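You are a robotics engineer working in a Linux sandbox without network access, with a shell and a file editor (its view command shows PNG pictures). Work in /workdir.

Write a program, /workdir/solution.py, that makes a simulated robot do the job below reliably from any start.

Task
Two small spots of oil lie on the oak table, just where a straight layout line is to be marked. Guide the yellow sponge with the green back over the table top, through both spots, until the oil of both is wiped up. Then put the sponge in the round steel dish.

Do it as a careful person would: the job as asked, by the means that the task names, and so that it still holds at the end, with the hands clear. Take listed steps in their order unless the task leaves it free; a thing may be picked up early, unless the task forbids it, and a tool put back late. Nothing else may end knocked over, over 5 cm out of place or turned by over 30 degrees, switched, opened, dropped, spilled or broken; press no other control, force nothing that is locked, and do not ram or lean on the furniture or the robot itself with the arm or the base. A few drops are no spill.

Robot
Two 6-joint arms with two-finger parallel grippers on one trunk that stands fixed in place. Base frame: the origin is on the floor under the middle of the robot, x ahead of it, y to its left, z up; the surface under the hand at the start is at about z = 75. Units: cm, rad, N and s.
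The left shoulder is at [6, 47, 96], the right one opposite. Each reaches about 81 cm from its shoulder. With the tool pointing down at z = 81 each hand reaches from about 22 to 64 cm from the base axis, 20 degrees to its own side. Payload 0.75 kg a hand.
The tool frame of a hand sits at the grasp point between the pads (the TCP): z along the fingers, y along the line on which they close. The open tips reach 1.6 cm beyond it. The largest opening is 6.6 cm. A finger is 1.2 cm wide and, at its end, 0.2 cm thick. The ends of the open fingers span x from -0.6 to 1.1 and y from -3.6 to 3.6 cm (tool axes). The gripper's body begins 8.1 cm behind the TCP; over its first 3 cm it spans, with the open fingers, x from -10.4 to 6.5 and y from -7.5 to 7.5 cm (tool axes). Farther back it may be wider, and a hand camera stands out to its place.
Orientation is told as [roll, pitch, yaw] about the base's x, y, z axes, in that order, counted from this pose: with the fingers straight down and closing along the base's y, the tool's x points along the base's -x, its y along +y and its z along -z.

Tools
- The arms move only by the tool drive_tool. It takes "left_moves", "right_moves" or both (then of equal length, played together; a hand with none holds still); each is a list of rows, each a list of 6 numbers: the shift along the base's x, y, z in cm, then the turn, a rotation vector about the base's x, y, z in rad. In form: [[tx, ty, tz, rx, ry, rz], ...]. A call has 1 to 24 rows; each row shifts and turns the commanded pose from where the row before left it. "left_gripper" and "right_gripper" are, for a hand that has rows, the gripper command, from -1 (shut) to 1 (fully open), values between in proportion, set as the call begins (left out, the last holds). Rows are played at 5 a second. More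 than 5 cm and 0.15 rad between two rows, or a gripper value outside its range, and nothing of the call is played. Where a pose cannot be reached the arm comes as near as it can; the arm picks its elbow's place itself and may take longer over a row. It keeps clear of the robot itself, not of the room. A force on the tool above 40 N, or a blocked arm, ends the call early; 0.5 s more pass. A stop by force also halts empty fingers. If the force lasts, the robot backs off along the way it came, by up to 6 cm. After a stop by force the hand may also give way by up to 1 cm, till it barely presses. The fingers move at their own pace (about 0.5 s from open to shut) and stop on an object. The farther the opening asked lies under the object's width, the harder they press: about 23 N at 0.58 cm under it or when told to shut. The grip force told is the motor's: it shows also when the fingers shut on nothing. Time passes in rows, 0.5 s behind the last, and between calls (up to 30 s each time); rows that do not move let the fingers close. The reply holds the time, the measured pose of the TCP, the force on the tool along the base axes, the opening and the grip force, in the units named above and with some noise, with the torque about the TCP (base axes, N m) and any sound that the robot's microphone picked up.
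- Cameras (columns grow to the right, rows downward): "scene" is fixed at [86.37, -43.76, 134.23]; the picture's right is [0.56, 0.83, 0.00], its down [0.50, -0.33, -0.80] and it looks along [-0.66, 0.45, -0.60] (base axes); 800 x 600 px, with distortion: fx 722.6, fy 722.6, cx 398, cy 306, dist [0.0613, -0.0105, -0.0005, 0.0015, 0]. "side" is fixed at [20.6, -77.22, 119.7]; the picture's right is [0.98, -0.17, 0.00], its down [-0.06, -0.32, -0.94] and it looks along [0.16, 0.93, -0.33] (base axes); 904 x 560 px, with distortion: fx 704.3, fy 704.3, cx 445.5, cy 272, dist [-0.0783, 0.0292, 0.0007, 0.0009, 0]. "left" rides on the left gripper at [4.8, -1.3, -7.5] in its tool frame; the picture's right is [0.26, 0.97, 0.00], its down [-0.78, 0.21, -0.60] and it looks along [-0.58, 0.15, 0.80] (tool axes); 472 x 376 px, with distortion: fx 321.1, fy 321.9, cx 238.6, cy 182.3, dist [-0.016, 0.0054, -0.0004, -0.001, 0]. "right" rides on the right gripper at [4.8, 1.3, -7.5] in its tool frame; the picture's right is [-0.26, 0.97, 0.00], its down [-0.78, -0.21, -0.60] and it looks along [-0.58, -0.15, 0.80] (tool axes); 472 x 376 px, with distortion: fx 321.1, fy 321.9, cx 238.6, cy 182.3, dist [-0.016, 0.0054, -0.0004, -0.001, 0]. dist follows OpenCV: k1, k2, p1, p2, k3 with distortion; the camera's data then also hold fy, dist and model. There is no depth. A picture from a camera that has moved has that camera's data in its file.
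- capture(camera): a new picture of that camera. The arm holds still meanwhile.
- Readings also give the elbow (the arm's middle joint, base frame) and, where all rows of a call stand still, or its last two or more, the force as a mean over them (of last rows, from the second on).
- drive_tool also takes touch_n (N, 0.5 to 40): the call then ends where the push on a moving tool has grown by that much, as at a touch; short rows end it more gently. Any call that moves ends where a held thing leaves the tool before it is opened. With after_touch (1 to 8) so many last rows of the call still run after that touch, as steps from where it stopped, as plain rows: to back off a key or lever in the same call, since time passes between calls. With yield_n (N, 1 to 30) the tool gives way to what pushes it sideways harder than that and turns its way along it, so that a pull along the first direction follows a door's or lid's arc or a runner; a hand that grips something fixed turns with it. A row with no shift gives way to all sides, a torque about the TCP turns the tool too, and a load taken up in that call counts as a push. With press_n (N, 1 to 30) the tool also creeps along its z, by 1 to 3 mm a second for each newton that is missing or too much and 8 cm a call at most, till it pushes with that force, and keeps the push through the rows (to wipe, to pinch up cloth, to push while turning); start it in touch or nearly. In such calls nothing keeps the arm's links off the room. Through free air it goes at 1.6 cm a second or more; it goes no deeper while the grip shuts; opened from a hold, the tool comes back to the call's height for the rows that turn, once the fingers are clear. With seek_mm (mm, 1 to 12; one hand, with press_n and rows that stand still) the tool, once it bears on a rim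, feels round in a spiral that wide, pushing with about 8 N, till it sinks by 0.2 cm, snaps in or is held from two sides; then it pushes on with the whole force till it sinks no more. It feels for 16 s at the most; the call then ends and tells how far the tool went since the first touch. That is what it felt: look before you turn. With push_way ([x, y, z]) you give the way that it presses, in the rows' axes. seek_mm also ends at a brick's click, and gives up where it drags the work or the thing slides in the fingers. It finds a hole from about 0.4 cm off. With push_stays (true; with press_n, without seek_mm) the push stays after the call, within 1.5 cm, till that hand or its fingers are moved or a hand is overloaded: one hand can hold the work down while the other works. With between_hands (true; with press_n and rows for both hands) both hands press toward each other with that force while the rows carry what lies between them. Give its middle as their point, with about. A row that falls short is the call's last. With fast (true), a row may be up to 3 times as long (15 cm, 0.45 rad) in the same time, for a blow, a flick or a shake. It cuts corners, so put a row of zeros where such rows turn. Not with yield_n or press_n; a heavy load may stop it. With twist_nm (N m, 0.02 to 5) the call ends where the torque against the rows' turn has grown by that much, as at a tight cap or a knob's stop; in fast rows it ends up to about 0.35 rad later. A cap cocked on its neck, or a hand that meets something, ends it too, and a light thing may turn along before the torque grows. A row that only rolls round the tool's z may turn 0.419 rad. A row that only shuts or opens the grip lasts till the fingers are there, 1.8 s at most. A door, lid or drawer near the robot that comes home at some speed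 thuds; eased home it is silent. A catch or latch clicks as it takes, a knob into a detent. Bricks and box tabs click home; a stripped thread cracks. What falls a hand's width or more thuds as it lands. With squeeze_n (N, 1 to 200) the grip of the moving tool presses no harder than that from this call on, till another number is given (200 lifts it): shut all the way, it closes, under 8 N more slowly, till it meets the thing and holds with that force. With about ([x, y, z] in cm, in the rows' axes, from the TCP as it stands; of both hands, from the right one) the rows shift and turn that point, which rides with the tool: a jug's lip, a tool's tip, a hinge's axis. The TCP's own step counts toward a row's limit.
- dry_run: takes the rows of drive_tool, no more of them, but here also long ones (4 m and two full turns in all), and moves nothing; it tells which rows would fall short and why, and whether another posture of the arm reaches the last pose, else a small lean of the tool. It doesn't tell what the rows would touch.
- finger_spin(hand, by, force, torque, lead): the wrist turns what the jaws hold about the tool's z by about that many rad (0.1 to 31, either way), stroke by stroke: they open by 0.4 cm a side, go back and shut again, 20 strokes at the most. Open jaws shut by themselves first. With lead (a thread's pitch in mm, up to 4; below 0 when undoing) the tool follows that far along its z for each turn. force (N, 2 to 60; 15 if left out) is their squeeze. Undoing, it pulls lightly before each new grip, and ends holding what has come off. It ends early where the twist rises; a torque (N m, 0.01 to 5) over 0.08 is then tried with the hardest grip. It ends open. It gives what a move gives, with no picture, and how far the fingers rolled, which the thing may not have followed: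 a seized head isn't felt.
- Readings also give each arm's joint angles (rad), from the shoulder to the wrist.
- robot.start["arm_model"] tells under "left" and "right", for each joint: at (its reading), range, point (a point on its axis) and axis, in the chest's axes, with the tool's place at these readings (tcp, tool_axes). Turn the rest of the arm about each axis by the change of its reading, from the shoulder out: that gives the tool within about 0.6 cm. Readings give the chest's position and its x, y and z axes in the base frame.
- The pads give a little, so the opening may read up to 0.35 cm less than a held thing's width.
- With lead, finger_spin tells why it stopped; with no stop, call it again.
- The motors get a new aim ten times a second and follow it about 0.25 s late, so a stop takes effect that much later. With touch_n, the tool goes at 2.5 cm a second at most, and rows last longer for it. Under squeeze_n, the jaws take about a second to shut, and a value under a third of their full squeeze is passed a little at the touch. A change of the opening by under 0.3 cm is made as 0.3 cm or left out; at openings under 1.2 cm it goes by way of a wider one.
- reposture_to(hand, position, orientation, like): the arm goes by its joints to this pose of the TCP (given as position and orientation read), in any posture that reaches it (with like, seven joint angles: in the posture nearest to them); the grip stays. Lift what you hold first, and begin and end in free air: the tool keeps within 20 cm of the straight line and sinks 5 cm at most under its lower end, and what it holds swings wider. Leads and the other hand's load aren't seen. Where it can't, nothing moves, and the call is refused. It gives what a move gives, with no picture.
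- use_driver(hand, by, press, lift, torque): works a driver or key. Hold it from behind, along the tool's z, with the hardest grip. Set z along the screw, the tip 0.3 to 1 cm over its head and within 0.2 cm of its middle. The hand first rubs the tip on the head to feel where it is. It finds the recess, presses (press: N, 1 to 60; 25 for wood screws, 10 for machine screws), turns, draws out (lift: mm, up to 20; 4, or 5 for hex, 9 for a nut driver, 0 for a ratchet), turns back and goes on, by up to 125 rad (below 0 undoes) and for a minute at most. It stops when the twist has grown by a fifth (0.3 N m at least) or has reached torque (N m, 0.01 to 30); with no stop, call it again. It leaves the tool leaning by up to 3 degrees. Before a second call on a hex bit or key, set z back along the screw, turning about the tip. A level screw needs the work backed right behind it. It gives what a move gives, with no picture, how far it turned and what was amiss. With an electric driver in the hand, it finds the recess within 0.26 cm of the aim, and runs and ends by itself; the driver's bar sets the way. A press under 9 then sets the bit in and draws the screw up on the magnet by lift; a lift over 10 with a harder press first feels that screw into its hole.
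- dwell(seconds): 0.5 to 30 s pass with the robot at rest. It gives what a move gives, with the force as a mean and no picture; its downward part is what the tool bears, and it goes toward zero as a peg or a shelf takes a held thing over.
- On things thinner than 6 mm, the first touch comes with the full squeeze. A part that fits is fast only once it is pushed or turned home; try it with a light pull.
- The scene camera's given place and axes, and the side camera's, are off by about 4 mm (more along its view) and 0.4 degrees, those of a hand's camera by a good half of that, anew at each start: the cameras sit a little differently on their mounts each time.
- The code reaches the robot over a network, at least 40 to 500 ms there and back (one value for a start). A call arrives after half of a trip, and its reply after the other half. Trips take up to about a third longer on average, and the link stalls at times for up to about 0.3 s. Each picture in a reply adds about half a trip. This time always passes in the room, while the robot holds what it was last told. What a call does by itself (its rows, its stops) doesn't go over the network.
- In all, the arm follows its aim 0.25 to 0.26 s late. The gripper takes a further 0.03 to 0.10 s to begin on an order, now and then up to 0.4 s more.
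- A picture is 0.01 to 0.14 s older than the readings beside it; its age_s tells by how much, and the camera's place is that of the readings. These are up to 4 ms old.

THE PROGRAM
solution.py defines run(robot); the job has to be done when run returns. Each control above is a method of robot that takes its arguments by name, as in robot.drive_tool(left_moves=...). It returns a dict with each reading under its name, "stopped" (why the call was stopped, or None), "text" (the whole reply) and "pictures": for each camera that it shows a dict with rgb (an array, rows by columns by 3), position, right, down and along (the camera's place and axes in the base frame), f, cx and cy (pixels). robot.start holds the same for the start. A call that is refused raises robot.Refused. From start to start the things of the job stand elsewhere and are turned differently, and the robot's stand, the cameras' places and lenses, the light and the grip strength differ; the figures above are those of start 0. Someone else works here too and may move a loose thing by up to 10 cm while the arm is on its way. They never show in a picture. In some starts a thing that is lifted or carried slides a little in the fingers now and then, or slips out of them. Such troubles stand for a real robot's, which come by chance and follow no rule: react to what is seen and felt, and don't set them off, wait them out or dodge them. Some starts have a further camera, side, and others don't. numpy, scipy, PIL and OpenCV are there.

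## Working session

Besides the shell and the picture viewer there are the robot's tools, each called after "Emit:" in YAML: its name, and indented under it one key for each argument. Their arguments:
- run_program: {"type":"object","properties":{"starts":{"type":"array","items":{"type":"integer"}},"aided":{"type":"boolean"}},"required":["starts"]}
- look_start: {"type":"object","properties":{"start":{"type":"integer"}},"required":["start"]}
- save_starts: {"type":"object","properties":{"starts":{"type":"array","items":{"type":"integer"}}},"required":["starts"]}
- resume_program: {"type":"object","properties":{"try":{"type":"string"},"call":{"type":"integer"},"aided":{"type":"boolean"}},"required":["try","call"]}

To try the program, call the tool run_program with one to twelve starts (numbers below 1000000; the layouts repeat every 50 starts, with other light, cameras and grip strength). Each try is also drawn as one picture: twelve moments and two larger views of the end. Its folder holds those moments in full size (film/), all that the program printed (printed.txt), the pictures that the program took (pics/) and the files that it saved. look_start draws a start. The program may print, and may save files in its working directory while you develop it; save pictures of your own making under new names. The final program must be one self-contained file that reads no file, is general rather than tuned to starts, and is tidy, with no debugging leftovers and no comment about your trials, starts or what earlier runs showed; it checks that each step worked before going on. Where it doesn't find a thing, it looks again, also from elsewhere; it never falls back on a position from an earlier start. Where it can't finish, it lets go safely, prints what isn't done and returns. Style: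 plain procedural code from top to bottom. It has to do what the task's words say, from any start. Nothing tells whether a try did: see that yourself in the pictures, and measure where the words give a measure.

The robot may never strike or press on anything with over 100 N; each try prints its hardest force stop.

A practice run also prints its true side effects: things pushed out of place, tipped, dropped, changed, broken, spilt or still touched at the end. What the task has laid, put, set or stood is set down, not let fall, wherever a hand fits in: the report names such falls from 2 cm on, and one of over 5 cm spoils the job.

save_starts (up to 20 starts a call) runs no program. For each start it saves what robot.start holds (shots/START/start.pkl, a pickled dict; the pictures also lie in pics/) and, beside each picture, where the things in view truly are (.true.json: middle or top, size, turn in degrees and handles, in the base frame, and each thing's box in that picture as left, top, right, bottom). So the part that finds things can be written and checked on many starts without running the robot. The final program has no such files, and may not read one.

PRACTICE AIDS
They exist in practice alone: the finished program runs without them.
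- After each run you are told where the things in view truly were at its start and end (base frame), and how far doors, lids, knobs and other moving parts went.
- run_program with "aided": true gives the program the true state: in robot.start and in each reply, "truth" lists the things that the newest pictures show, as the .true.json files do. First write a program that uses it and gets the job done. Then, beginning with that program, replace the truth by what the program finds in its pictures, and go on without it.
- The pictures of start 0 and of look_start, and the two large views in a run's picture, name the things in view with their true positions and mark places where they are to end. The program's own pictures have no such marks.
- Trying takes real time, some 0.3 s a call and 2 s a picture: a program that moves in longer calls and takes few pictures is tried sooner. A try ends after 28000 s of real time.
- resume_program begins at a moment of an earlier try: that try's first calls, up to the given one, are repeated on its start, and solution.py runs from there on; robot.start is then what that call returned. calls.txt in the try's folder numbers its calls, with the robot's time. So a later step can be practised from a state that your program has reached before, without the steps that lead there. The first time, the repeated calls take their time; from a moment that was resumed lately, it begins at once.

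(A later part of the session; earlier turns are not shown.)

```bash
cd /workdir && wc -l main.py dev.py && sed -n 1,420p main.py
```

```text
  722 main.py
   68 dev.py
  790 total
import cv2
import numpy as np
from scipy.ndimage import binary_fill_holes, map_coordinates
from scipy.optimize import least_squares
from scipy.spatial.transform import Rotation

TABLE = 75.0
SPONGE = np.array([9.4, 6.4, 3.2])
SPONGE_RADIUS = 5.4
DISH_RADIUS, DISH_HEIGHT, DISH_FLOOR = 7.5, 4.2, 1.4
CELL = 0.15
AREA = np.array([16.0, -42.0, 70.0, 42.0])
DOWN = np.diag([-1.0, 1.0, -1.0])
TIP = np.array([0.3, 0.0, 1.6])
UP = np.array([0.0, 0.0, 1.0])
JAW = 3.3
WRIST = 20.0
REACH = 57.0
NEAREST_X = 31.0
GRIP = 0.1
DEPTH = 1.9
HOOK = 0.19
WORK_TILT = 0.4
GOOD_FIT = 0.11
MOST_RUBS = 8
SIDE = {"left": 1, "right": -1}

state = {}


def turn(axis, angle):
    return Rotation.from_euler(axis, angle).as_matrix()


def rotvec(R):
    return Rotation.from_matrix(R).as_rotvec()


def wrap(angle, period=2 * np.pi):
    return (angle + period / 2) % period - period / 2


def heading(angle):
    return np.stack([np.cos(angle), np.sin(angle)], -1)


def attitude(yaw, tilt=0.0, roll=0.0):
    return turn("z", yaw) @ turn("x", roll) @ turn("y", -tilt) @ DOWN


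def project(pic, points):
    d = np.asarray(points, float) - pic["position"]
    depth = np.maximum(d @ pic["along"], 1e-3)
    x, y = np.clip(d @ pic["right"] / depth, -1.5, 1.5), np.clip(d @ pic["down"] / depth, -1.5, 1.5)
    k1, k2, p1, p2, k3 = pic.get("dist", np.zeros(5))
    r2 = x * x + y * y
    gain = 1 + r2 * (k1 + r2 * (k2 + r2 * k3))
    u = x * gain + 2 * p1 * x * y + p2 * (r2 + 2 * x * x)
    v = y * gain + p1 * (r2 + 2 * y * y) + 2 * p2 * x * y
    return np.stack([pic["f"] * u + pic["cx"], pic.get("fy", pic["f"]) * v + pic["cy"]], -1)


def rays(pic, pixels):
    K = np.array([[pic["f"], 0, pic["cx"]], [0, pic.get("fy", pic["f"]), pic["cy"]], [0, 0, 1.0]])
    dist = np.asarray(pic.get("dist", np.zeros(5)), float)
    n = cv2.undistortPoints(np.asarray(pixels, float).reshape(-1, 1, 2), K, dist).reshape(-1, 2)
    d = n[:, :1] * pic["right"] + n[:, 1:] * pic["down"] + pic["along"]
    return d / np.linalg.norm(d, axis=1, keepdims=True)


def on_plane(pic, pixels, z):
    d = rays(pic, pixels)
    return pic["position"] + d * (z - pic["position"][2]) / np.minimum(d[:, 2:], -1e-3)


def sample(image, pixels):
    return map_coordinates(image, [pixels[..., 1], pixels[..., 0]], order=1, mode="nearest")


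def camera_offset(pic, tcp, R):
    image = cv2.GaussianBlur(np.log(pic["rgb"][..., 0].astype(np.float32) + 40), (0, 0), 0.8)
    finger = np.array([[1.11, 4.0, 0.2], [0.8, 3.5, 1.6], [0.8, 3.3, 1.6],
                       [-0.19, 3.3, 1.6], [-0.53, 3.37, 0.2], [0.4, 3.5, 0.6]])
    points, normals = [], []
    for corners in (finger, finger * [1, -1, 1]):
        px = project(pic, tcp + corners @ R.T)
        for a, b in ((0, 1), (2, 3), (3, 4)):
            points.extend(np.linspace(corners[a], corners[b], 12)[1:-1])
            n = np.array([px[b, 1] - px[a, 1], px[a, 0] - px[b, 0]])
            normals.extend([-n / np.linalg.norm(n) * np.sign(n @ (px[5] - px[a]))] * 10)
    points, normals, best = np.array(points), 1.5 * np.array(normals), np.zeros(3)
    for span, count in ((0.7, 19), (0.1, 9), (0.03, 7)):
        steps = np.linspace(-span, span, count)
        offsets = best + np.stack(np.meshgrid(steps, steps, steps), -1).reshape(-1, 3)
        px = project(pic, tcp + (points - offsets[:, None]) @ R.T)
        contrast = (sample(image, px + normals) - sample(image, px - normals)).mean(1)
        best = offsets[np.argmax(contrast)]
    return best, contrast.max()


def green_mask(pic):
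    red, green, blue = cv2.split(cv2.GaussianBlur(pic["rgb"].astype(np.float32), (0, 0), 0.8))
    mask = ((green > 1.15 * red + 2) & (green > 1.08 * blue + 1)).astype(np.uint8)
    for operation in (cv2.MORPH_CLOSE, cv2.MORPH_OPEN):
        mask = cv2.morphologyEx(mask, operation, np.ones((3, 3)))
    return mask


def finger_mask(pic, tcp, R):
    mask = np.zeros(pic["rgb"].shape[:2], np.uint8)
    finger = np.array([[0.8, 3.3, 1.6], [0.8, 3.5, 1.6], [-0.19, 3.3, 1.6], [-0.19, 3.5, 1.6],
                       [2.1, 3.4, -4], [2.1, 5.5, -4], [-1.6, 3.4, -4], [-1.6, 5.5, -4]])
    for corners in (finger, finger * [1, -1, 1]):
        cv2.fillConvexPoly(mask, cv2.convexHull(project(pic, tcp + corners @ R.T).astype(np.int32)), 1)
    return cv2.dilate(mask, np.ones((13, 13)))


def green_patches(pic):
    mask = green_mask(pic)
    red, green, _ = cv2.split(cv2.GaussianBlur(pic["rgb"].astype(np.float32), (0, 0), 0.8))
    patches = []
    for contour in cv2.findContours(mask, cv2.RETR_EXTERNAL, cv2.CHAIN_APPROX_NONE)[0]:
        if cv2.contourArea(contour) < 200:
            continue
        outline = contour[:, 0].astype(float)
        along = np.roll(outline, -4, 0) - np.roll(outline, 4, 0)
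        normal = along[:, ::-1] * [-1, 1] / (np.linalg.norm(along, axis=1, keepdims=True) + 1e-9)
        across = outline[:, None] + np.arange(-3, 4.1, 0.5)[:, None] * normal[:, None]
        profile = sample(red - green if "fingers" in pic else red, across)
        inside, outside = profile[:, 0], profile[:, -1]
        share = np.clip((profile - inside[:, None]) / np.maximum(outside - inside, 1)[:, None], 0, 1)
        edge = outline + normal * (4.25 - 0.5 * share.sum(1, keepdims=True))
        if "fingers" in pic:
            free = (outside > inside + 10) & (sample(pic["fingers"], outline) == 0)
        else:
            free = outside > np.maximum(inside + 35, 1.8 * inside)
        free &= np.all((outline > 4) & (outline < np.array(mask.shape[::-1]) - 5), axis=1)
        if free.sum() > 30:
            patches.append((outline, edge[free]))
    return patches


def sponge_axes(q):
    return turn("xy", q[4:]) @ turn("z", q[3])


def outline_gap(q, origin, directions):
    R = sponge_axes(q)
    o, d = (origin - q[:3]) @ R, directions @ R
    gaps = []
    for z in (-0.1, -0.35, -0.7):
        t = (z - o[2]) / np.minimum(d[:, 2], -1e-3)
        a = np.abs(o[:2] + t[:, None] * d[:, :2]) - (SPONGE[:2] / 2 - 0.8)
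        gaps.append((np.linalg.norm(np.maximum(a, 0), axis=1) + np.minimum(a.max(1), 0) - 0.8) / t)
    return np.min(gaps, 0)


def fit_sponge(pic, edge, guess, height_play, lean_play):
    d, weight = rays(pic, edge), np.sqrt(60 / len(edge))

    def residuals(q):
        gaps = outline_gap(q, pic["position"], d) * pic["f"] * weight
        return np.r_[gaps, 0.5 * (q[2] - guess[2]) / height_play, 0.5 * (q[4:] - guess[4:]) / lean_play]

    q = least_squares(residuals, guess, loss="soft_l1", f_scale=0.5, x_scale=[1, 1, 1, 0.2, 0.2, 0.2], max_nfev=60).x
    distances = (q[2] - pic["position"][2]) / np.minimum(d[:, 2], -1e-3)
    return q, np.percentile(abs(outline_gap(q, pic["position"], d) * distances), 90)


def find_sponge(pic):
    fits = []
    for outline, edge in green_patches(pic):
        top = TABLE + SPONGE[2] + DISH_FLOOR
        if np.linalg.norm(on_plane(pic, outline, top)[:, :2].mean(0) - state["dish"]) > DISH_RADIUS:
            top -= DISH_FLOOR
        xy = on_plane(pic, outline, top)[:, :2].astype(np.float32)
        centre, size, angle = cv2.minAreaRect(xy)
        if 25 < cv2.contourArea(xy) < 110 and np.all((AREA[:2] < centre) & (centre < AREA[2:])):
            guess = np.r_[centre, top, np.radians(angle + 90 * (size[1] > size[0])), 0, 0]
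            fits.append(fit_sponge(pic, edge, guess, 0.01, 0.001))
    return min(fits, key=lambda fit: fit[1])[0] if fits else None


def sponge_corners(q, margin):
    return q[:3] + np.array([[1, 1, 0], [1, -1, 0], [-1, -1, 0], [-1, 1, 0]]) * (SPONGE / 2 + margin) @ sponge_axes(q).T


def sponge_moved(pic, earlier, q):
    now = green_mask(pic)
    place = cv2.fillConvexPoly(np.zeros_like(now), project(pic, sponge_corners(q, 0)).astype(np.int32), 1)
    labels = cv2.connectedComponents(now)[1]
    sponge = np.isin(labels, labels[(now & place) > 0])
    return np.sum(sponge > cv2.dilate(green_mask(earlier), np.ones((5, 5)))) > 0.02 * place.sum()


def plan_view(pic, z):
    x, y = np.meshgrid(np.arange(AREA[0], AREA[2], CELL), np.arange(AREA[1], AREA[3], CELL), indexing="ij")
    px = project(pic, np.stack([x, y, np.full_like(x, z)], -1)).astype(np.float32)
    seen = np.all((px > 1) & (px < np.array(pic["rgb"].shape[1::-1]) - 2), axis=-1)
    view = cv2.remap(pic["rgb"], px[..., 0], px[..., 1], cv2.INTER_LINEAR, borderMode=cv2.BORDER_REPLICATE)
    colour = np.log(cv2.GaussianBlur(view.astype(np.float32), (0, 0), 1.0) + 5)
    wood = seen & (colour[..., 0] - colour[..., 2] > 0.25) & (colour[..., 0] > np.log(110))
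    if wood.sum() < 500:
        return colour, np.zeros_like(seen)
    return colour - np.median(colour[wood], 0), seen


def disc(radius):
    n = int(radius / CELL)
    return (np.hypot(*np.mgrid[-n:n + 1, -n:n + 1]) <= radius / CELL).astype(np.uint8)


def table_top(pic):
    colour, seen = plan_view(pic, TABLE)
    red, green, blue = cv2.split(colour)
    top = seen & (abs(green - red) < 0.2) & (abs(blue - green + 0.085) < 0.365) & (green > -0.6)
    return colour, top


def local_contrast(value, top):
    coded = np.where(top, np.clip(value * 200 + 128, 0, 255), 128).astype(np.uint8)
    return value - (cv2.medianBlur(coded, 81).astype(np.float32) - 128) / 200


def oil_map(pic):
    colour, top = table_top(pic)
    blue, dark = local_contrast(colour[..., 2] - colour[..., 1], top), local_contrast(-colour[..., 1], top)
    top = cv2.erode(top.astype(np.uint8), disc(0.3)) > 0
    oily = top & (dark < 0.35) & ((abs(blue) > 0.075) | (dark > 0.09) & (blue < 0))
    clean = top & (abs(blue) < 0.06) & (dark < 0.08)
    return oily.astype(np.uint8), clean


def find_oil(pic):
    oily, clean = oil_map(pic)
    oily = binary_fill_holes(cv2.morphologyEx(oily, cv2.MORPH_CLOSE, disc(0.3))).astype(np.uint8)
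    count, labels = cv2.connectedComponents(cv2.morphologyEx(oily, cv2.MORPH_OPEN, disc(0.9)))
    spots = []
    for k in range(1, count):
        blob = (labels == k).astype(np.uint8)
        ring = cv2.dilate(blob, disc(1.1)) > cv2.dilate(blob, disc(0.5))
        if 6 < blob.sum() * CELL ** 2 < 70 and clean[ring].mean() > 0.8:
            spots.append(np.argwhere(blob) * CELL + AREA[:2])
    spots = sorted(spots, key=len, reverse=True)[:2]
    if len(spots) == 2 or spots and np.ptp(spots[0], axis=0).max() > 10:
        return np.vstack(spots)
    return None


def steel_map(pic):
    colour, seen = plan_view(pic, TABLE + DISH_HEIGHT)
    red, green, blue = cv2.split(colour)
    grey = np.clip((blue - red - 0.12) / 0.2, 0, 1)
    return grey * (seen & (green - red < 0.55) & (green > -1.25)), (1 - grey) * (seen & (green > -0.9))


def fit_rim(steel, wood, centre):
    ways, radii = heading(np.linspace(0, 2 * np.pi, 120, endpoint=False)), DISH_RADIUS + np.arange(-1.3, 1.3, 0.1)
    cells = ((centre - AREA[:2] + radii[:, None] * ways[:, None]) / CELL)[..., ::-1]
    profile = sample(steel, cells)
    good = (profile[:, :3].mean(1) > 0.7) & (sample(wood, cells[:, -4:]).mean(1) > 0.8)
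    if good.sum() < 10:
        return centre, 0
    rim = centre + ways[good] * (radii[0] - 0.05 + 0.1 * profile[good].sum(1, keepdims=True))
    fit = least_squares(lambda c: np.linalg.norm(rim - c, axis=1) - DISH_RADIUS, centre, loss="cauchy", f_scale=0.15)
    return fit.x, np.sum(abs(fit.fun) < 0.3)


def find_dish(pic):
    steel, wood = steel_map(pic)
    r = np.hypot(*np.mgrid[-60:61, -60:61]) * CELL
    inner, ring = abs(r - DISH_RADIUS + 1.5) < 1.0, abs(r - DISH_RADIUS - 0.8) < 0.6
    score = cv2.filter2D(steel, -1, inner / inner.sum(), borderType=cv2.BORDER_CONSTANT)
    score += cv2.filter2D(wood, -1, ring / ring.sum() - inner / inner.sum(), borderType=cv2.BORDER_CONSTANT)
    centre, support = fit_rim(steel, wood, np.array(np.unravel_index(np.argmax(score), score.shape)) * CELL + AREA[:2])
    return centre if support >= 45 else None


def cells_of(xy):
    return np.round((xy - AREA[:2]) / CELL).astype(np.int32)[:, ::-1].copy()


def free_places(pic, q):
    free = table_top(pic)[1].astype(np.uint8)
    corners = sponge_corners(q, 1.2)
    hidden = np.vstack([corners, on_plane(pic, project(pic, corners), TABLE)])[:, :2]
    cv2.fillConvexPoly(free, cv2.convexHull(cells_of(hidden)), 1)
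    free = np.pad(cv2.morphologyEx(free, cv2.MORPH_CLOSE, disc(0.3)), 1)
    room = cv2.distanceTransform(free, cv2.DIST_L2, 5)[1:-1:7, 1:-1:7] * CELL
    places = np.argwhere(room > 2) * 7 * CELL + AREA[:2]
    return places, room[room > 2]


def measured(hand):
    reading = state["reading"]
    return np.array(reading[hand + "_position"], float), turn("xyz", reading[hand + "_orientation"]) @ DOWN


def holding(hand):
    return state["reading"][hand + "_gripper_force"] > 2 and state["reading"][hand + "_grip_width"] < 5


def play(hand, poses, speed, grip):
    position, R = state["aim"][hand]
    rows = []
    for goal, goal_R in poses:
        shift, spin = goal - position, rotvec(goal_R @ R.T)
        count = int(np.ceil(max(1, np.linalg.norm(shift) / speed, np.linalg.norm(spin) / min(0.12, 0.15 * speed))))
        rows += [(np.r_[shift, spin] / count).tolist()] * count
        position, R = goal, goal_R
    rows += [[0.0] * 6] * (2 if poses else 4)
    fingers = {} if grip is None else {hand + "_gripper": grip}
    for k in range(0, len(rows), 24):
        state["reading"] = state["robot"].drive_tool(**{hand + "_moves": rows[k:k + 24]}, **fingers)
        if state["reading"]["stopped"]:
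            state["aim"][hand] = measured(hand)
            return state["reading"]["stopped"]
    state["aim"][hand] = position, R
    return None


def drive(hand, poses, speed=2.5, grip=None):
    for _ in range(4):
        stopped = play(hand, poses, speed, grip)
        if not stopped or "left the tool" not in stopped or not holding(hand):
            break
    (aim, aim_R), (position, R) = state["aim"][hand], measured(hand)
    if np.linalg.norm(position - aim) > 4.5 or np.linalg.norm(rotvec(R @ aim_R.T)) > 0.25:
        state["aim"][hand] = position, R
        return False
    return not stopped


def picture(camera):
    pic = dict(state["robot"].capture(camera=camera)["pictures"][camera])
    if camera in SIDE:
        pic["position"] = pic["position"] + measured(camera)[1] @ state["mount"][camera]
        pic["fingers"] = finger_mask(pic, *measured(camera))
    return pic


def bearing(hand, xy):
    d = xy - state["shoulder"][hand][:2]
    return np.arctan2(d[..., 1], d[..., 0])


def stretch(hand, xy, yaw, tilt):
    return np.linalg.norm(xy - WRIST * np.sin(tilt) * heading(yaw) - state["shoulder"][hand][:2], axis=-1)


def rest_pose(hand):
    return state["shoulder"][hand] + [24, -3 * SIDE[hand], 6], attitude(-0.3 * SIDE[hand])


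def withdraw(hand):
    position, R = state["aim"][hand]
    if position[2] < TABLE + 14:
        drive(hand, [(np.r_[position[:2] - 2 * heading(bearing(hand, position[:2])), TABLE + 18], R)], speed=2)
    if np.linalg.norm(position - rest_pose(hand)[0]) > 1:
        drive(hand, [rest_pose(hand)], speed=4)


def search(finder):
    for camera in state["fixed"]:
        found = finder(picture(camera))
        if found is not None:
            return found
    for hand, x, y in (("left", 30, 18), ("right", 30, -18), ("left", 36, 8), ("right", 38, -14), ("left", 24, 30)):
        if not holding(hand):
            xy = np.array([x, y], float)
            drive(hand, [(np.r_[xy, TABLE + 24], attitude(0.5 * bearing(hand, xy), -0.25))], speed=4)
            found = finder(picture(hand))
            withdraw(hand)
            if found is not None:
                return found
    return None


def plan_grasp(q):
    plans = []
    for hand, tilt in (("right", WORK_TILT), ("left", 0.0), ("left", 0.35), ("left", 0.5), ("right", 0.55)):
        yaw = bearing(hand, q[:2]) + wrap(q[3] - bearing(hand, q[:2]), np.pi)
        cramped = max(0, NEAREST_X - 3 - q[0]) * (tilt > 0)
        plans.append((max(stretch(hand, q[:2], yaw, tilt), REACH) + cramped, hand, yaw, tilt))
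    return min(plans, key=lambda plan: plan[0])[1:]


def sight_sponge(hand, guess):
    pic = picture(hand)
    patches = green_patches(pic)
    if not patches:
        return guess, np.inf
    outline, edge = max(patches, key=lambda patch: len(patch[1]))
    middle = on_plane(pic, outline, guess[2])[:, :2].mean(0)
    fits = []
    for xy in (guess[:2], middle, middle - 2 * heading(guess[3]), middle + 2 * heading(guess[3])):
        q, misfit = fit_sponge(pic, edge, np.r_[xy, guess[2:4], 0, 0], 2.0, 0.07)
        fits.append((q, misfit + np.maximum(abs(q - guess)[2:] - [4, 0.8, 0.5, 0.5], 0).sum()))
        if fits[-1][1] < GOOD_FIT / 2:
            break
    return min(fits, key=lambda fit: fit[1])


def fingertips(hand, q):
    tcp, R = measured(hand)
    return (tcp + (TIP + [[0, -JAW, 0], [0, JAW, 0]]) @ R.T - q[:3]) @ sponge_axes(q)


def hook_poses(hand, q, side, tilt, targets):
    aim, aim_R = state["aim"][hand]
    R, axes, tip = measured(hand)[1], sponge_axes(q), TIP + [0, side * JAW, 0]
    now = fingertips(hand, q)[max(side, 0)]
    poses = []
    for gap, height, roll in targets:
        goal_R = axes @ attitude(0, tilt, -side * roll)
        shift = axes @ ([0.9 * np.tan(tilt), side * (SPONGE[1] / 2 + gap), height] - now)
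        poses.append((aim + shift + (R - goal_R) @ tip, goal_R @ R.T @ aim_R))
    return poses
```

```bash
cd /workdir && sed -n 420,1000p main.py
```

```text
def grasp(hand, seen, yaw, tilt, scene):
    side = 1 if wrap(yaw - bearing(hand, seen[:2])) > 0 else -1
    R = attitude(yaw, tilt, -side * HOOK)
    q = np.r_[seen[:3], yaw, 0, 0]
    above = q[:3] + 5 * UP - R @ TIP
    high = above + np.r_[-3 * heading(bearing(hand, q[:2])), 7]
    if not (drive(hand, [(high, R)], speed=4, grip=1) and drive(hand, [(above, R)], speed=1.5)):
        return False
    if sponge_moved(picture("scene"), scene, seen):
        return False
    shift = np.zeros(2)
    for leeway in (3.5, 1.0, 1.0, 1.5, 1.5, 1.5, 1.5, 1.5):
        before = q
        q, misfit = sight_sponge(hand, before)
        if misfit > GOOD_FIT or np.linalg.norm(q[:2] - before[:2]) > leeway or abs(q[3] - before[3]) > leeway / 7:
            return False
        _, across, height = fingertips(hand, q)[max(side, 0)]
        gap = side * across - SPONGE[1] / 2
        if height > 2.8 or gap < -0.25:
            target, speed = (1.1, 1.5, HOOK), 0.8
        elif height > -0.25:
            target, speed, shift = (0.5, -0.6, HOOK), 0.4, q[:2] - seen[:2]
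        elif gap > 0.12:
            target, speed = (-0.3, -0.7, HOOK), 0.25
        else:
            break
        if not drive(hand, hook_poses(hand, q, side, tilt, [target]), speed):
            return False
    else:
        return False
    if not drive(hand, hook_poses(hand, q, side, tilt, [(-0.3, -0.9, 0.03), (-0.5, -DEPTH, 0)]), 0.25):
        return False
    q, misfit = sight_sponge(hand, q)
    tips = fingertips(hand, q)
    if misfit > 1.5 * GOOD_FIT or tips[:, 2].max() > -1.1 or np.any(abs(tips[:, :2].mean(0)) > [1.5, 0.45]):
        return False
    drive(hand, [], grip=GRIP)
    tcp = measured(hand)[0]
    raised = q[2] - TABLE - SPONGE[2]
    state["held"] = {
        "shift": shift,
        "ahead": (q[:2] - tcp[:2]) @ heading(q[3]),
        "floor": tcp[2] - (raised if seen[2] > TABLE + SPONGE[2] + 0.5 else 0),
        "spare": SPONGE[2] + tips[:, 2].min(),
        "R": turn("z", -q[3]) @ turn("xy", np.clip(q[4:], -0.08, 0.08)) @ attitude(q[3], tilt),
        "yaw": q[3],
        "tilt": tilt,
        "outline": green_mask(picture(hand))}
    return holding(hand)


def tip_clearance(hand, q, misfit):
    if misfit == np.inf:
        return np.inf
    outside = np.maximum(abs(fingertips(hand, q) + SPONGE[2] / 2 * UP) - SPONGE / 2, 0)
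    return np.linalg.norm(outside, axis=1).min() if misfit < GOOD_FIT else 0.0


def shake(hand, row):
    rows = [list(row), [0.0] * 6, list(-row), [0.0] * 6] * 3
    state["reading"] = state["robot"].drive_tool(**{hand + "_moves": rows}, fast=True)
    if state["reading"]["stopped"]:
        state["aim"][hand] = measured(hand)


def slide(hand, way, distance, height):
    start, R = measured(hand)[0], state["aim"][hand][1]
    sag = 1.5 * max(0.0, -way[:2] @ heading(bearing(hand, start[:2])))
    for _ in range(8):
        position = measured(hand)[0]
        rest = distance - (position - start) @ way
        step = min(rest, 1.4) * way + np.clip(height - position[2] + sag, -0.6, 1.6) * UP
        sag = 0.0
        if rest < 0.3 or not drive(hand, [(state["aim"][hand][0] + step, R)], speed=0.7):
            return


def let_go(hand):
    drive(hand, [], grip=1)
    tcp, R = measured(hand)
    if tcp[2] > TABLE + 7.5:
        return False
    in_dish = np.linalg.norm(tcp[:2] - state["dish"]) < DISH_RADIUS
    beyond, depth, tries = (-0.3, 1.6, 1) if in_dish else (1.8, 2.3, 2)
    q = np.r_[tcp + 0.3 * UP, np.arctan2(-R[0, 1], R[1, 1]), 0, 0]
    back = np.r_[-heading(q[3]), 0]
    for _ in range(tries):
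        q, misfit = sight_sponge(hand, q)
        along, _, height = fingertips(hand, q).mean(0)
        distance = along + SPONGE[0] / 2 + beyond
        if distance < 0.9 or tip_clearance(hand, q, misfit) > 1.0:
            break
        slide(hand, back, min(distance, 7.5), measured(hand)[0][2] + np.clip(-depth - height, -0.8, 0.6))
    position, R = state["aim"][hand]
    drive(hand, [(np.r_[position[:2], max(position[2] + depth + 2.2, tcp[2] + 5.0)] + 1.5 * back, R)], speed=0.9)
    for row in (np.r_[0, 0, 0, 0.4 * UP], np.r_[3 * np.cross(back, UP), 0, 0, 0], np.r_[0, 0, 0, 0.3 * back]) * 2:
        q, misfit = sight_sponge(hand, q)
        if tip_clearance(hand, q, misfit) > 1.0:
            return misfit < GOOD_FIT and np.linalg.norm(q[4:]) < 0.16
        shake(hand, row)
    return False


def held_pose(xy, yaw, height):
    held = state["held"]
    return np.r_[xy + held["shift"] - held["ahead"] * heading(yaw), held["floor"] + height], turn("z", yaw) @ held["R"]


def grip_overlap(hand):
    now, before = green_mask(picture(hand)), state["held"]["outline"]
    return np.sum(now & before) / max(np.sum(now | before), 1)


def gap_to_path(point, start, end):
    way = end - start
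    return np.linalg.norm(start + way * np.clip((point - start) @ way / (way @ way + 1e-9), 0, 1) - point)


def carry(hand, xy, yaw):
    position, R = state["aim"][hand]
    near_dish = gap_to_path(state["dish"], position[:2] - state["held"]["shift"], xy) < DISH_RADIUS + SPONGE_RADIUS + 0.8
    height = DISH_HEIGHT + 3.3 if near_dish else 4.5
    lifted = np.r_[position[:2], state["held"]["floor"] + height]
    if lifted[2] > position[2] + 0.3 and not (drive(hand, [(lifted, R)], speed=1.2) and holding(hand)):
        return False
    return drive(hand, [held_pose(xy, yaw, height)], speed=1.8) and holding(hand)


def set_down(hand, xy, yaw, floor=0.0):
    goal, R = held_pose(xy, yaw, floor)
    for height in (1.1, -0.6):
        error = measured(hand)[0] - state["aim"][hand][0]
        if not (drive(hand, [(goal + np.r_[-0.6 * error[:2], height], R)], speed=0.7) and holding(hand)):
            return False
    gap = measured(hand)[0][2] - goal[2]
    if gap > 0.1:
        drive(hand, [(state["aim"][hand][0] - min(gap + 0.1, 0.7) * UP, R)], speed=0.4)
    return holding(hand)


def place_costs(places, room, oil_gap):
    to_oil = np.linalg.norm(places[:, None] - state["oil"][::10], axis=2).min(1)
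    to_dish = np.linalg.norm(places - state["dish"], axis=1)
    lacks = np.array([7 - room, NEAREST_X - places[:, 0], oil_gap - to_oil, DISH_RADIUS + 7.5 - to_dish])
    return [3, 5, 1, 3] @ np.maximum(lacks, 0)


def hand_over(places, room):
    yaws, facing = bearing("left", places), bearing("right", places)
    far = np.maximum(stretch("left", places, yaws, state["held"]["tilt"]),
                     stretch("right", places, facing + wrap(yaws - facing, np.pi), WORK_TILT))
    best = np.argmin(place_costs(places, room, 9.5) + 2 * np.maximum(far - REACH + 1.5, 0) + 0.2 * far)
    return carry("left", places[best], yaws[best]) and set_down("left", places[best], yaws[best])


def waiting_place(places, room, camera):
    shoulder = state["shoulder"]["right"]
    lean = WRIST * np.sin(WORK_TILT) * heading(bearing("right", places))
    tcp = np.c_[places, np.full(len(places), TABLE + 6)]
    wrist = np.c_[places - lean, tcp[:, 2] + WRIST * np.cos(WORK_TILT)]
    span = np.linalg.norm(wrist - shoulder, axis=1, keepdims=True)
    elbow = (wrist + shoulder) / 2 + UP * np.sqrt(np.maximum(30 ** 2 - span ** 2 / 4, 0))
    arm = np.concatenate([np.linspace(tcp, wrist, 4), np.linspace(wrist, elbow, 4)]) - camera
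    oil = state["oil"]
    targets = [np.r_[xy, TABLE] for xy in (oil[oil[:, 1].argmin()], oil[oil[:, 1].argmax()], state["dish"])]
    clearance = np.min([np.linalg.norm(np.cross(arm, t - camera), axis=2) / np.linalg.norm(t - camera) for t in targets], (0, 1))
    costs = place_costs(places, room, 12) + 5 * np.maximum(span[:, 0] - REACH, 0) + 2 * np.maximum(15 - clearance, 0)
    return places[np.argmin(costs + 0.1 * np.linalg.norm(places - oil.mean(0), axis=1))]


def stroke_ends(target):
    oil = state["oil"]
    centre = oil.mean(0)
    along, across = np.linalg.svd(oil - centre, full_matrices=False)[2]
    across = across * np.sign((state["dish"] - centre) @ across)
    span = (oil - centre) @ along
    ends = centre + np.outer([span.min() - SPONGE_RADIUS - 1, span.max() + SPONGE_RADIUS + 1], along)
    limit = gap_to_path(state["dish"], *ends) - DISH_RADIUS - SPONGE_RADIUS - 1.2
    return ends + across * np.clip(min((target.mean(0) - centre) @ across, limit), -2.8, 2.8)


def rub(target, press, waiting):
    here = measured("right")[0][:2]
    near, far = sorted(stroke_ends(target), key=lambda end: np.linalg.norm(end - here))
    path = [near, far, near] + [far] * int(np.linalg.norm(far - waiting) < np.linalg.norm(near - waiting))
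    if not carry("right", near, bearing("right", near)):
        return False
    for xy in path:
        if not (drive("right", [held_pose(xy, bearing("right", xy), -press)], speed=0.9) and holding("right")):
            return False
    return True


def oil_region():
    region = np.zeros(np.ceil((AREA[2:] - AREA[:2]) / CELL).astype(int), np.uint8)
    return cv2.fillConvexPoly(region, cv2.convexHull(cells_of(state["oil"])), 1)


def oil_left(pic):
    oily, _ = oil_map(pic)
    left = cv2.morphologyEx(oily, cv2.MORPH_OPEN, disc(0.45)) & cv2.dilate(oil_region(), disc(1.5))
    return np.argwhere(left) * CELL + AREA[:2]


def film_change(pic, earlier):
    (now, top), (before, _) = table_top(pic), table_top(earlier)
    change = cv2.GaussianBlur((now - before).mean(2), (0, 0), 0.5 / CELL)
    region = oil_region() > 0
    if top[region].mean() < 0.9:
        return np.inf
    return abs(local_contrast(change, top))[region & top].max()


def wipe(waiting):
    target, press, earlier = state["oil"], 0.5, None
    dish = find_dish(picture("scene"))
    while state["rubs"] < MOST_RUBS:
        state["rubs"] += 1
        state["dish"] = state["dish"] if dish is None else dish
        press = min(press, state["held"]["spare"])
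        if not (rub(target, press, waiting) and carry("right", waiting, bearing("right", waiting))):
            return False
        pic = picture("scene")
        left = oil_left(pic)
        if len(left):
            target, press = left, press + 0.3
        elif earlier is not None and film_change(pic, earlier) < 0.02:
            return True
        dish, earlier = find_dish(pic), pic
    return False


def dish_in_place():
    for camera in state["fixed"]:
        centre, support = fit_rim(*steel_map(picture(camera)), state["dish"])
        if support >= 18 and np.linalg.norm(centre - state["dish"]) < (0.6 if camera == "scene" else 1.5):
            return True
    return False


def put_in_dish(waiting):
    for attempt in range(3):
        dish = search(find_dish)
        if dish is None:
            return False
        unmoved = attempt > 0 and np.linalg.norm(dish - state["dish"]) < 0.6
        state["dish"], yaw = dish, bearing("right", dish)
        place = dish + 0.5 * heading(yaw)
        if not carry("right", place, yaw):
            return False
        if dish_in_place() or unmoved:
            return set_down("right", place, yaw, DISH_FLOOR)
        if not carry("right", waiting, bearing("right", waiting)):
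            return False
    return False


def begin(robot):
    start = robot.start
    state.update(robot=robot, reading=start, rubs=0, fixed=[name for name in ("scene", "side") if name in start["pictures"]])
    state["aim"] = {hand: measured(hand) for hand in SIDE}
    state["mount"] = {hand: camera_offset(start["pictures"][hand], *measured(hand))[0] for hand in SIDE}
    state["shoulder"] = {hand: np.array(start["arm_model"][hand]["point"][1]) + start["chest position"] for hand in SIDE}


def run(robot):
    begin(robot)
    for hand in SIDE:
        withdraw(hand)
    state["oil"] = find_oil(robot.start["pictures"]["scene"])
    if state["oil"] is None:
        state["oil"] = search(find_oil)
    if state["oil"] is None:
        print("Not done: the oil spots were not found.")
        return
    wiped = placed = False
    for attempts_left in range(12, -1, -1):
        state["dish"] = search(find_dish)
        q = None if state["dish"] is None else search(find_sponge)
        if q is None:
            break
        if placed and np.linalg.norm(q[:2] - state["dish"]) < 2.0:
            print("Done." if wiped else "Not done: the sponge is in the dish, but the oil is not all wiped up.")
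            return
        if not attempts_left:
            break
        pic = picture("scene")
        places, room = free_places(pic, q)
        hand, yaw, tilt = plan_grasp(q)
        placed = False
        if grasp(hand, q, yaw, tilt, pic):
            if hand == "left":
                hand_over(places, room)
            else:
                waiting = waiting_place(places, room, pic["position"])
                wiped = wiped or wipe(waiting)
                placed = holding(hand) and (wiped or state["rubs"] == MOST_RUBS) and put_in_dish(waiting)
                if holding(hand) and not placed and carry(hand, waiting, bearing(hand, waiting)):
                    set_down(hand, waiting, bearing(hand, waiting))
        placed = let_go(hand) and placed
        withdraw(hand)
    print("Not done: the sponge is not in the dish" + ("." if wiped else " and the oil is not all wiped up."))
```

```bash
cd /workdir && cat dev.py edit.py endview.py mont.py; ls runs | tail -30
```

```text
np.set_printoptions(precision=1, suppress=True, linewidth=200)
_file = open("log.txt", "w")
_notes = []


def _say(*a):
    print(*a, file=_file, flush=True)


def _note(*a):
    _say(*a)
    _notes.append(" ".join(str(x) for x in a))


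def _log(name, show):
    inner = globals()[name]

    def outer(*a, **k):
        r = inner(*a, **k)
        show(r, *a, **k)
        return r
    globals()[name] = outer


def _play(r, h, poses, speed, grip):
    rd = state["reading"]; p, R = measured(h); a, Ra = state["aim"][h]
    _say("  ", h[0], "t", rd["time"], "p", p, "err", p - a, "F", rd[h + "_wrist_force"], "w", rd[h + "_grip_width"], rd[h + "_gripper_force"])
    if r:
        _note("STOP(%.0fs %s w%.1f)" % (rd["time"], r[:40], rd[h + "_grip_width"]))


def _carry(r, h, xy, yaw):
    _say("carry", h, xy, round(yaw, 2), r, "height %.1f" % (measured(h)[0][2] - state["held"]["floor"]))
    _note("o%.2f" % grip_overlap(h))


def _let_go(r, h):
    _note("LETGO", r, "|")


_log("play", _play)
_log("carry", _carry)
_log("let_go", _let_go)
_log("shake", lambda r, *a: _note("SHAKE"))
_log("slide", lambda r, h, w, d, z: _note("slide%.1f" % d))
_log("sight_sponge", lambda r, h, g: _say("   sight", r[0][:3], np.degrees(r[0][3:]).round(1), "misfit %.2f" % r[1], "tips", *fingertips(h, r[0])))
_log("find_sponge", lambda r, p: _note("sponge", r if r is None else r[:3]))
_log("sponge_moved", lambda r, *a: r and _note("MOVED"))
_log("find_dish", lambda r, p: _say("find_dish", r))
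_log("find_oil", lambda r, p: _say("find_oil", None if r is None else (r.min(0), r.max(0))))
_log("fit_rim", lambda r, *a: _say("   rim", r[0], r[1]))
_log("plan_grasp", lambda r, q: _note(r[0], "y%.1f t%.2f s%.0f" % (r[1], r[2], stretch(r[0], q[:2], r[1], r[2]))))
_log("grasp", lambda r, *a: (_say("GRASP", r, {k: np.round(v, 2).tolist() for k, v in state.get("held", {}).items() if k not in ("R", "outline")} if r else ""), _note("grasp", state["held"]["shift"] if r else "FAILED")))
_log("oil_left", lambda r, p: _note("oil%d" % len(r)))
_log("film_change", lambda r, *a: _note("film%.3f" % r))
_log("waiting_place", lambda r, *a: _say("waiting", r))
for _n in ("hand_over", "wipe", "put_in_dish", "dish_in_place", "set_down"):
    _log(_n, lambda r, *a, _n=_n: _say(_n.upper(), r) if r else _note(_n.upper(), r))
_run = run


def run(robot):
    try:
        _run(robot)
    finally:
        print(*_notes, flush=True)
class Src:
    def __init__(self, path='main.py'):
        self.path, self.s = path, open(path).read()
    def swap(self, old, new):
        assert self.s.count(old) == 1, (self.s.count(old), old)
        self.s = self.s.replace(old, new)
    def define(self, name, new):
        i = self.s.index("def %s(" % name)
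        j = self.s.find("\n\n\ndef ", i)
        self.s = self.s[:i] + new.strip("\n") + (self.s[j:] if j > 0 else "\n")
    def drop(self, name):
        i = self.s.index("def %s(" % name)
        j = self.s.find("\n\n\ndef ", i)
        self.s = self.s[:i] + self.s[j + 3:]
    def save(self):
        open(self.path, 'w').write(self.s)
"""first and last scene picture of each run, seen from above, contrast raised"""
import sys, glob, numpy as np, cv2
from common import loadpic, rectify
import main as M
tiles = []
for run in sorted(glob.glob(f"runs/{sys.argv[1]}_start*"), key=lambda r: int(r.split("start")[1])):
    files = sorted(glob.glob(run + "/pics/*_scene.png"))
    first, last = loadpic(files[0]), loadpic(files[-1])
    oil = M.find_oil(first)
    c = oil.mean(0) if oil is not None else np.array([36, -10])
    a, b = [rectify(p, 75, c[0] - 8, c[0] + 26, c[1] - 16, c[1] + 16, 0.13)[:260, :245, ::-1].copy() for p in (first, last)]
    cv2.putText(a, run.split("_")[1], (3, 14), 0, 0.5, (0, 0, 255), 1)
    tiles.append(np.vstack([a, b]))
while len(tiles) % 6: tiles.append(0 * tiles[0])
cv2.imwrite("view/m.png", np.vstack([np.hstack(tiles[i:i + 6]) for i in range(0, len(tiles), 6)]))
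import sys,cv2,numpy as np,os
def mont(files,out,cols,w):
    ims=[]
    for f in files:
        im=cv2.imread(f) if os.path.exists(f) else np.zeros((300,400,3),np.uint8)
        h=int(w*0.75)
        s=min(w/im.shape[1],h/im.shape[0])
        im=cv2.resize(im,None,fx=s,fy=s,interpolation=cv2.INTER_AREA)
        c=np.zeros((h,w,3),np.uint8); c[:im.shape[0],:im.shape[1]]=im[:h,:w]
        cv2.putText(c,f[-34:],(3,14),0,0.45,(0,0,255),1)
        ims.append(c)
    while len(ims)%cols: ims.append(np.zeros_like(ims[0]))
    cv2.imwrite(out,np.vstack([np.hstack(ims[i:i+cols]) for i in range(0,len(ims),cols)]))
if __name__=='__main__':
    mont(sys.argv[4:],sys.argv[1],int(sys.argv[2]),int(sys.argv[3]))
013_start13
013_start2
013_start20
014_start13
014_start2
014_start20
015_start0
015_start11
015_start2
016_start0
016_start11
016_start2
017_start0
017_start1
017_start3
017_start5
017_start6
017_start7
018_start10
018_start12
018_start13
018_start14
018_start15
018_start16
018_start17
018_start18
018_start19
018_start20
018_start8
018_start9
```

```bash
cd /workdir && python3 endview.py 018; tail -60 runs/018_start14/log.txt | cut -c1-190; ls runs/018_start14 runs/018_start14/pics | head -120
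```

```text
SHAKE
   sight [ 42.6 -12.4  80.3] [ 41.9  27.8 -32.7] misfit 0.28 tips [ 5.6 -3.5 -4.1] [ 6.8  2.9 -3.4]
SHAKE
   sight [49.1 -2.7 80.9] [35.7  8.6 12. ] misfit 0.30 tips [-3.5 -5.6  1.6] [-4.7  0.8  0.8]
SHAKE
   sight [49.3 -3.3 81.4] [22.7  8.2  3.4] misfit 0.02 tips [-2.1 -5.7  1. ] [-4.6  0.4  0.9]
SHAKE
   sight [49.2 -2.9 79.8] [25.3  1.5 21.1] misfit 0.02 tips [-2.8 -6.   1.7] [-5.   0.1  0.8]
SHAKE
   sight [49.3 -3.2 80.7] [23.9  5.1 11.2] misfit 0.02 tips [-2.5 -5.8  1.4] [-4.9  0.3  0.9]
SHAKE
LETGO False |
   r t 170.8 p [46.1 -8.6 91.2] err [-0.2 -0.1 -1.8] F [8.5, 8.5, -6.0] w 6.58 0.0
   r t 174.0 p [ 30.6 -43.9 102.4] err [0.6 0.1 0.4] F [12.8, 3.1, 3.5] w 6.58 0.1
   rim [50.7 -3. ] 48
find_dish [50.7 -3. ]
sponge [47.5 -2.9 79.6]
right y0.4 t0.40 s54
   r t 177.7 p [45.1 -6.1 93.2] err [-0.1 -0.7  0. ] F [-13.1, -15.1, -1.2] w 6.58 0.0
   r t 179.9 p [47.  -3.9 86.2] err [-0.3 -0.7  0. ] F [-13.9, -16.0, 2.7] w 6.58 0.1
   sight [49.6 -3.2 80.2] [22.5  1.6 17.4] misfit 0.04 tips [-3.3 -2.1  3.3] [-3.5  4.5  3.6]
   r t 182.7 p [51.1 -4.3 83.5] err [-0.4 -0.3 -0. ] F [-25.6, -21.8, 0.3] w 6.58 0.0
   sight [49.5 -3.2 80.3] [22.9  1.4 17.7] misfit 0.02 tips [ 0.5 -4.1  1.4] [0.5 2.4 2.7]
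   r t 185.1 p [50.7 -4.  82. ] err [ 0.1 -0.5  0.3] F [9.2, 6.8, 5.0] w 6.58 0.1
   sight [49.4 -3.2 80.3] [23.1  1.7 16.8] misfit 0.04 tips [ 0.7 -4.  -0.2] [0.8 2.5 1.1]
   r t 186.6 p [49.9 -4.  80.5] err [-0.2 -0.5 -0.8] F [17.5, 13.1, 1.0] w 6.58 0.3
   sight [49.4 -3.  80.1] [26.6 -7.1 18.8] misfit 0.05 tips [ 0.1 -3.8 -2.1] [ 0.4  2.5 -0. ]
   r t 189.2 p [50.3 -2.4 82.8] err [ 0.2 -0.2  0.4] F [3.9, 3.5, 3.1] w 6.58 0.0
   sight [49.7 -2.2 80.4] [ 27.4 -12.   18.8] misfit 0.07 tips [-0.  -3.2 -0.1] [-0.1  3.1  1.7]
   r t 191.1 p [50.1 -2.8 82.1] err [-0.3 -0.4  0.6] F [1.3, 1.3, 2.5] w 6.58 0.0
   sight [49.6 -2.7 80.4] [27.6 -2.7 17.8] misfit 0.06 tips [ 0.2 -3.2 -0.2] [0.3 3.3 0.5]
   r t 192.7 p [49.2 -3.9 79.1] err [-1.5 -1.  -2.1] F [-5.4, -4.8, -6.1] w 6.6 0.2
   sight [50.  -3.2 80.7] [ 32.8 -12.4  12.9] misfit 0.01 tips [-0.4 -2.6 -4.5] [ 0.2  3.6 -2.2]
   r t 194.7 p [51.8 -3.3 85.2] err [-1.3 -0.8 -1.1] F [-7.6, -6.6, 1.9] w 6.6 0.7
   sight [51.8 -3.2 84.3] [129.1 -15.    9.9] misfit 0.91 tips [-2.7  0.3 -1.7] [ 3.5 -0.4  0.4]
GRASP False 
grasp FAILED
   r t 196.4 p [51.8 -3.3 85.2] err [-1.3 -0.8 -1.1] F [-4.7, -5.1, 2.2] w 6.6 1.0
LETGO False |
   r t 198.2 p [50.2 -4.6 89.7] err [-1.4 -0.6 -3.3] F [28.5, 23.7, -0.5] w 6.6 0.8
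   r t 201.7 p [ 29.1 -44.4 101.5] err [-0.9 -0.4 -0.5] F [13.2, 0.7, 4.3] w 6.6 0.4
   rim [50.5 -3. ] 107
find_dish [50.5 -3. ]
sponge None
sponge None
   l t 204.6 p [29.7 18.4 99.5] err [-0.3  0.4  0.5] F [-10.8, 12.7, -5.7] w 6.58 0.0
sponge None
   l t 207.1 p [ 29.9  44.1 102.6] err [-0.1  0.1  0.7] F [12.4, -2.5, 6.3] w 6.58 0.1
   r t 209.5 p [ 28.8 -18.9  98.4] err [-1.2 -0.9 -0.6] F [-11.5, -12.1, -6.4] w 6.6 0.9
sponge None
   r t 212.0 p [ 29.  -44.4 101.5] err [-1.  -0.4 -0.4] F [12.2, 2.6, 3.6] w 6.6 0.6
   l t 215.0 p [35.8  8.5 99.3] err [-0.2  0.5  0.3] F [-18.1, 22.5, -9.0] w 6.58 0.0
sponge None
   l t 218.2 p [ 29.8  44.2 102.5] err [-0.2  0.2  0.5] F [12.2, -2.6, 6.7] w 6.58 0.1
   r t 220.8 p [ 36.8 -14.8  98.5] err [-1.2 -0.8 -0.5] F [-15.5, -15.2, -7.5] w 6.6 0.5
sponge None
   r t 223.5 p [ 29.1 -44.4 101.5] err [-0.9 -0.4 -0.5] F [13.4, 2.4, 3.5] w 6.6 0.3
   l t 225.3 p [23.6 30.6 99.5] err [-0.4  0.6  0.5] F [-8.5, 8.1, -7.0] w 6.58 0.0
sponge None
   l t 227.2 p [ 29.6  44.1 102.2] err [-0.3  0.1  0.3] F [1.2, -1.2, -5.0] w 6.58 0.0
runs/018_start14:
calls.txt
film
film.png
log.txt
pics
printed.txt
solution.py

runs/018_start14/pics:
000_left.json
000_left.png
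000_right.json
000_right.png
000_scene.json
000_scene.png
000_side.json
000_side.png
004_scene.json
004_scene.png
005_scene.json
005_scene.png
006_scene.json
006_scene.png
010_scene.json
010_scene.png
011_left.json
011_left.png
013_left.json
013_left.png
015_left.json
015_left.png
018_left.json
018_left.png
020_left.json
020_left.png
022_left.json
022_left.png
025_left.json
025_left.png
029_left.json
029_left.png
034_left.json
034_left.png
041_left.json
041_left.png
043_left.json
043_left.png
047_scene.json
047_scene.png
048_scene.json
048_scene.png
049_scene.json
049_scene.png
053_scene.json
053_scene.png
054_right.json
054_right.png
056_right.json
056_right.png
058_right.json
058_right.png
061_right.json
061_right.png
063_right.json
063_right.png
066_right.json
066_right.png
067_scene.json
067_scene.png
070_right.json
070_right.png
085_right.json
085_right.png
086_scene.json
086_scene.png
088_right.json
088_right.png
098_right.json
098_right.png
099_scene.json
099_scene.png
100_scene.json
100_scene.png
103_right.json
103_right.png
104_scene.json
104_scene.png
108_right.json
108_right.png
114_right.json
114_right.png
117_right.json
117_right.png
119_right.json
119_right.png
121_right.json
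121_right.png
124_right.json
124_right.png
126_right.json
126_right.png
131_scene.json
131_scene.png
132_scene.json
132_scene.png
133_scene.json
133_scene.png
136_scene.json
136_scene.png
137_right.json
137_right.png
139_right.json
139_right.png
141_right.json
141_right.png
143_right.json
143_right.png
145_right.json
145_right.png
```

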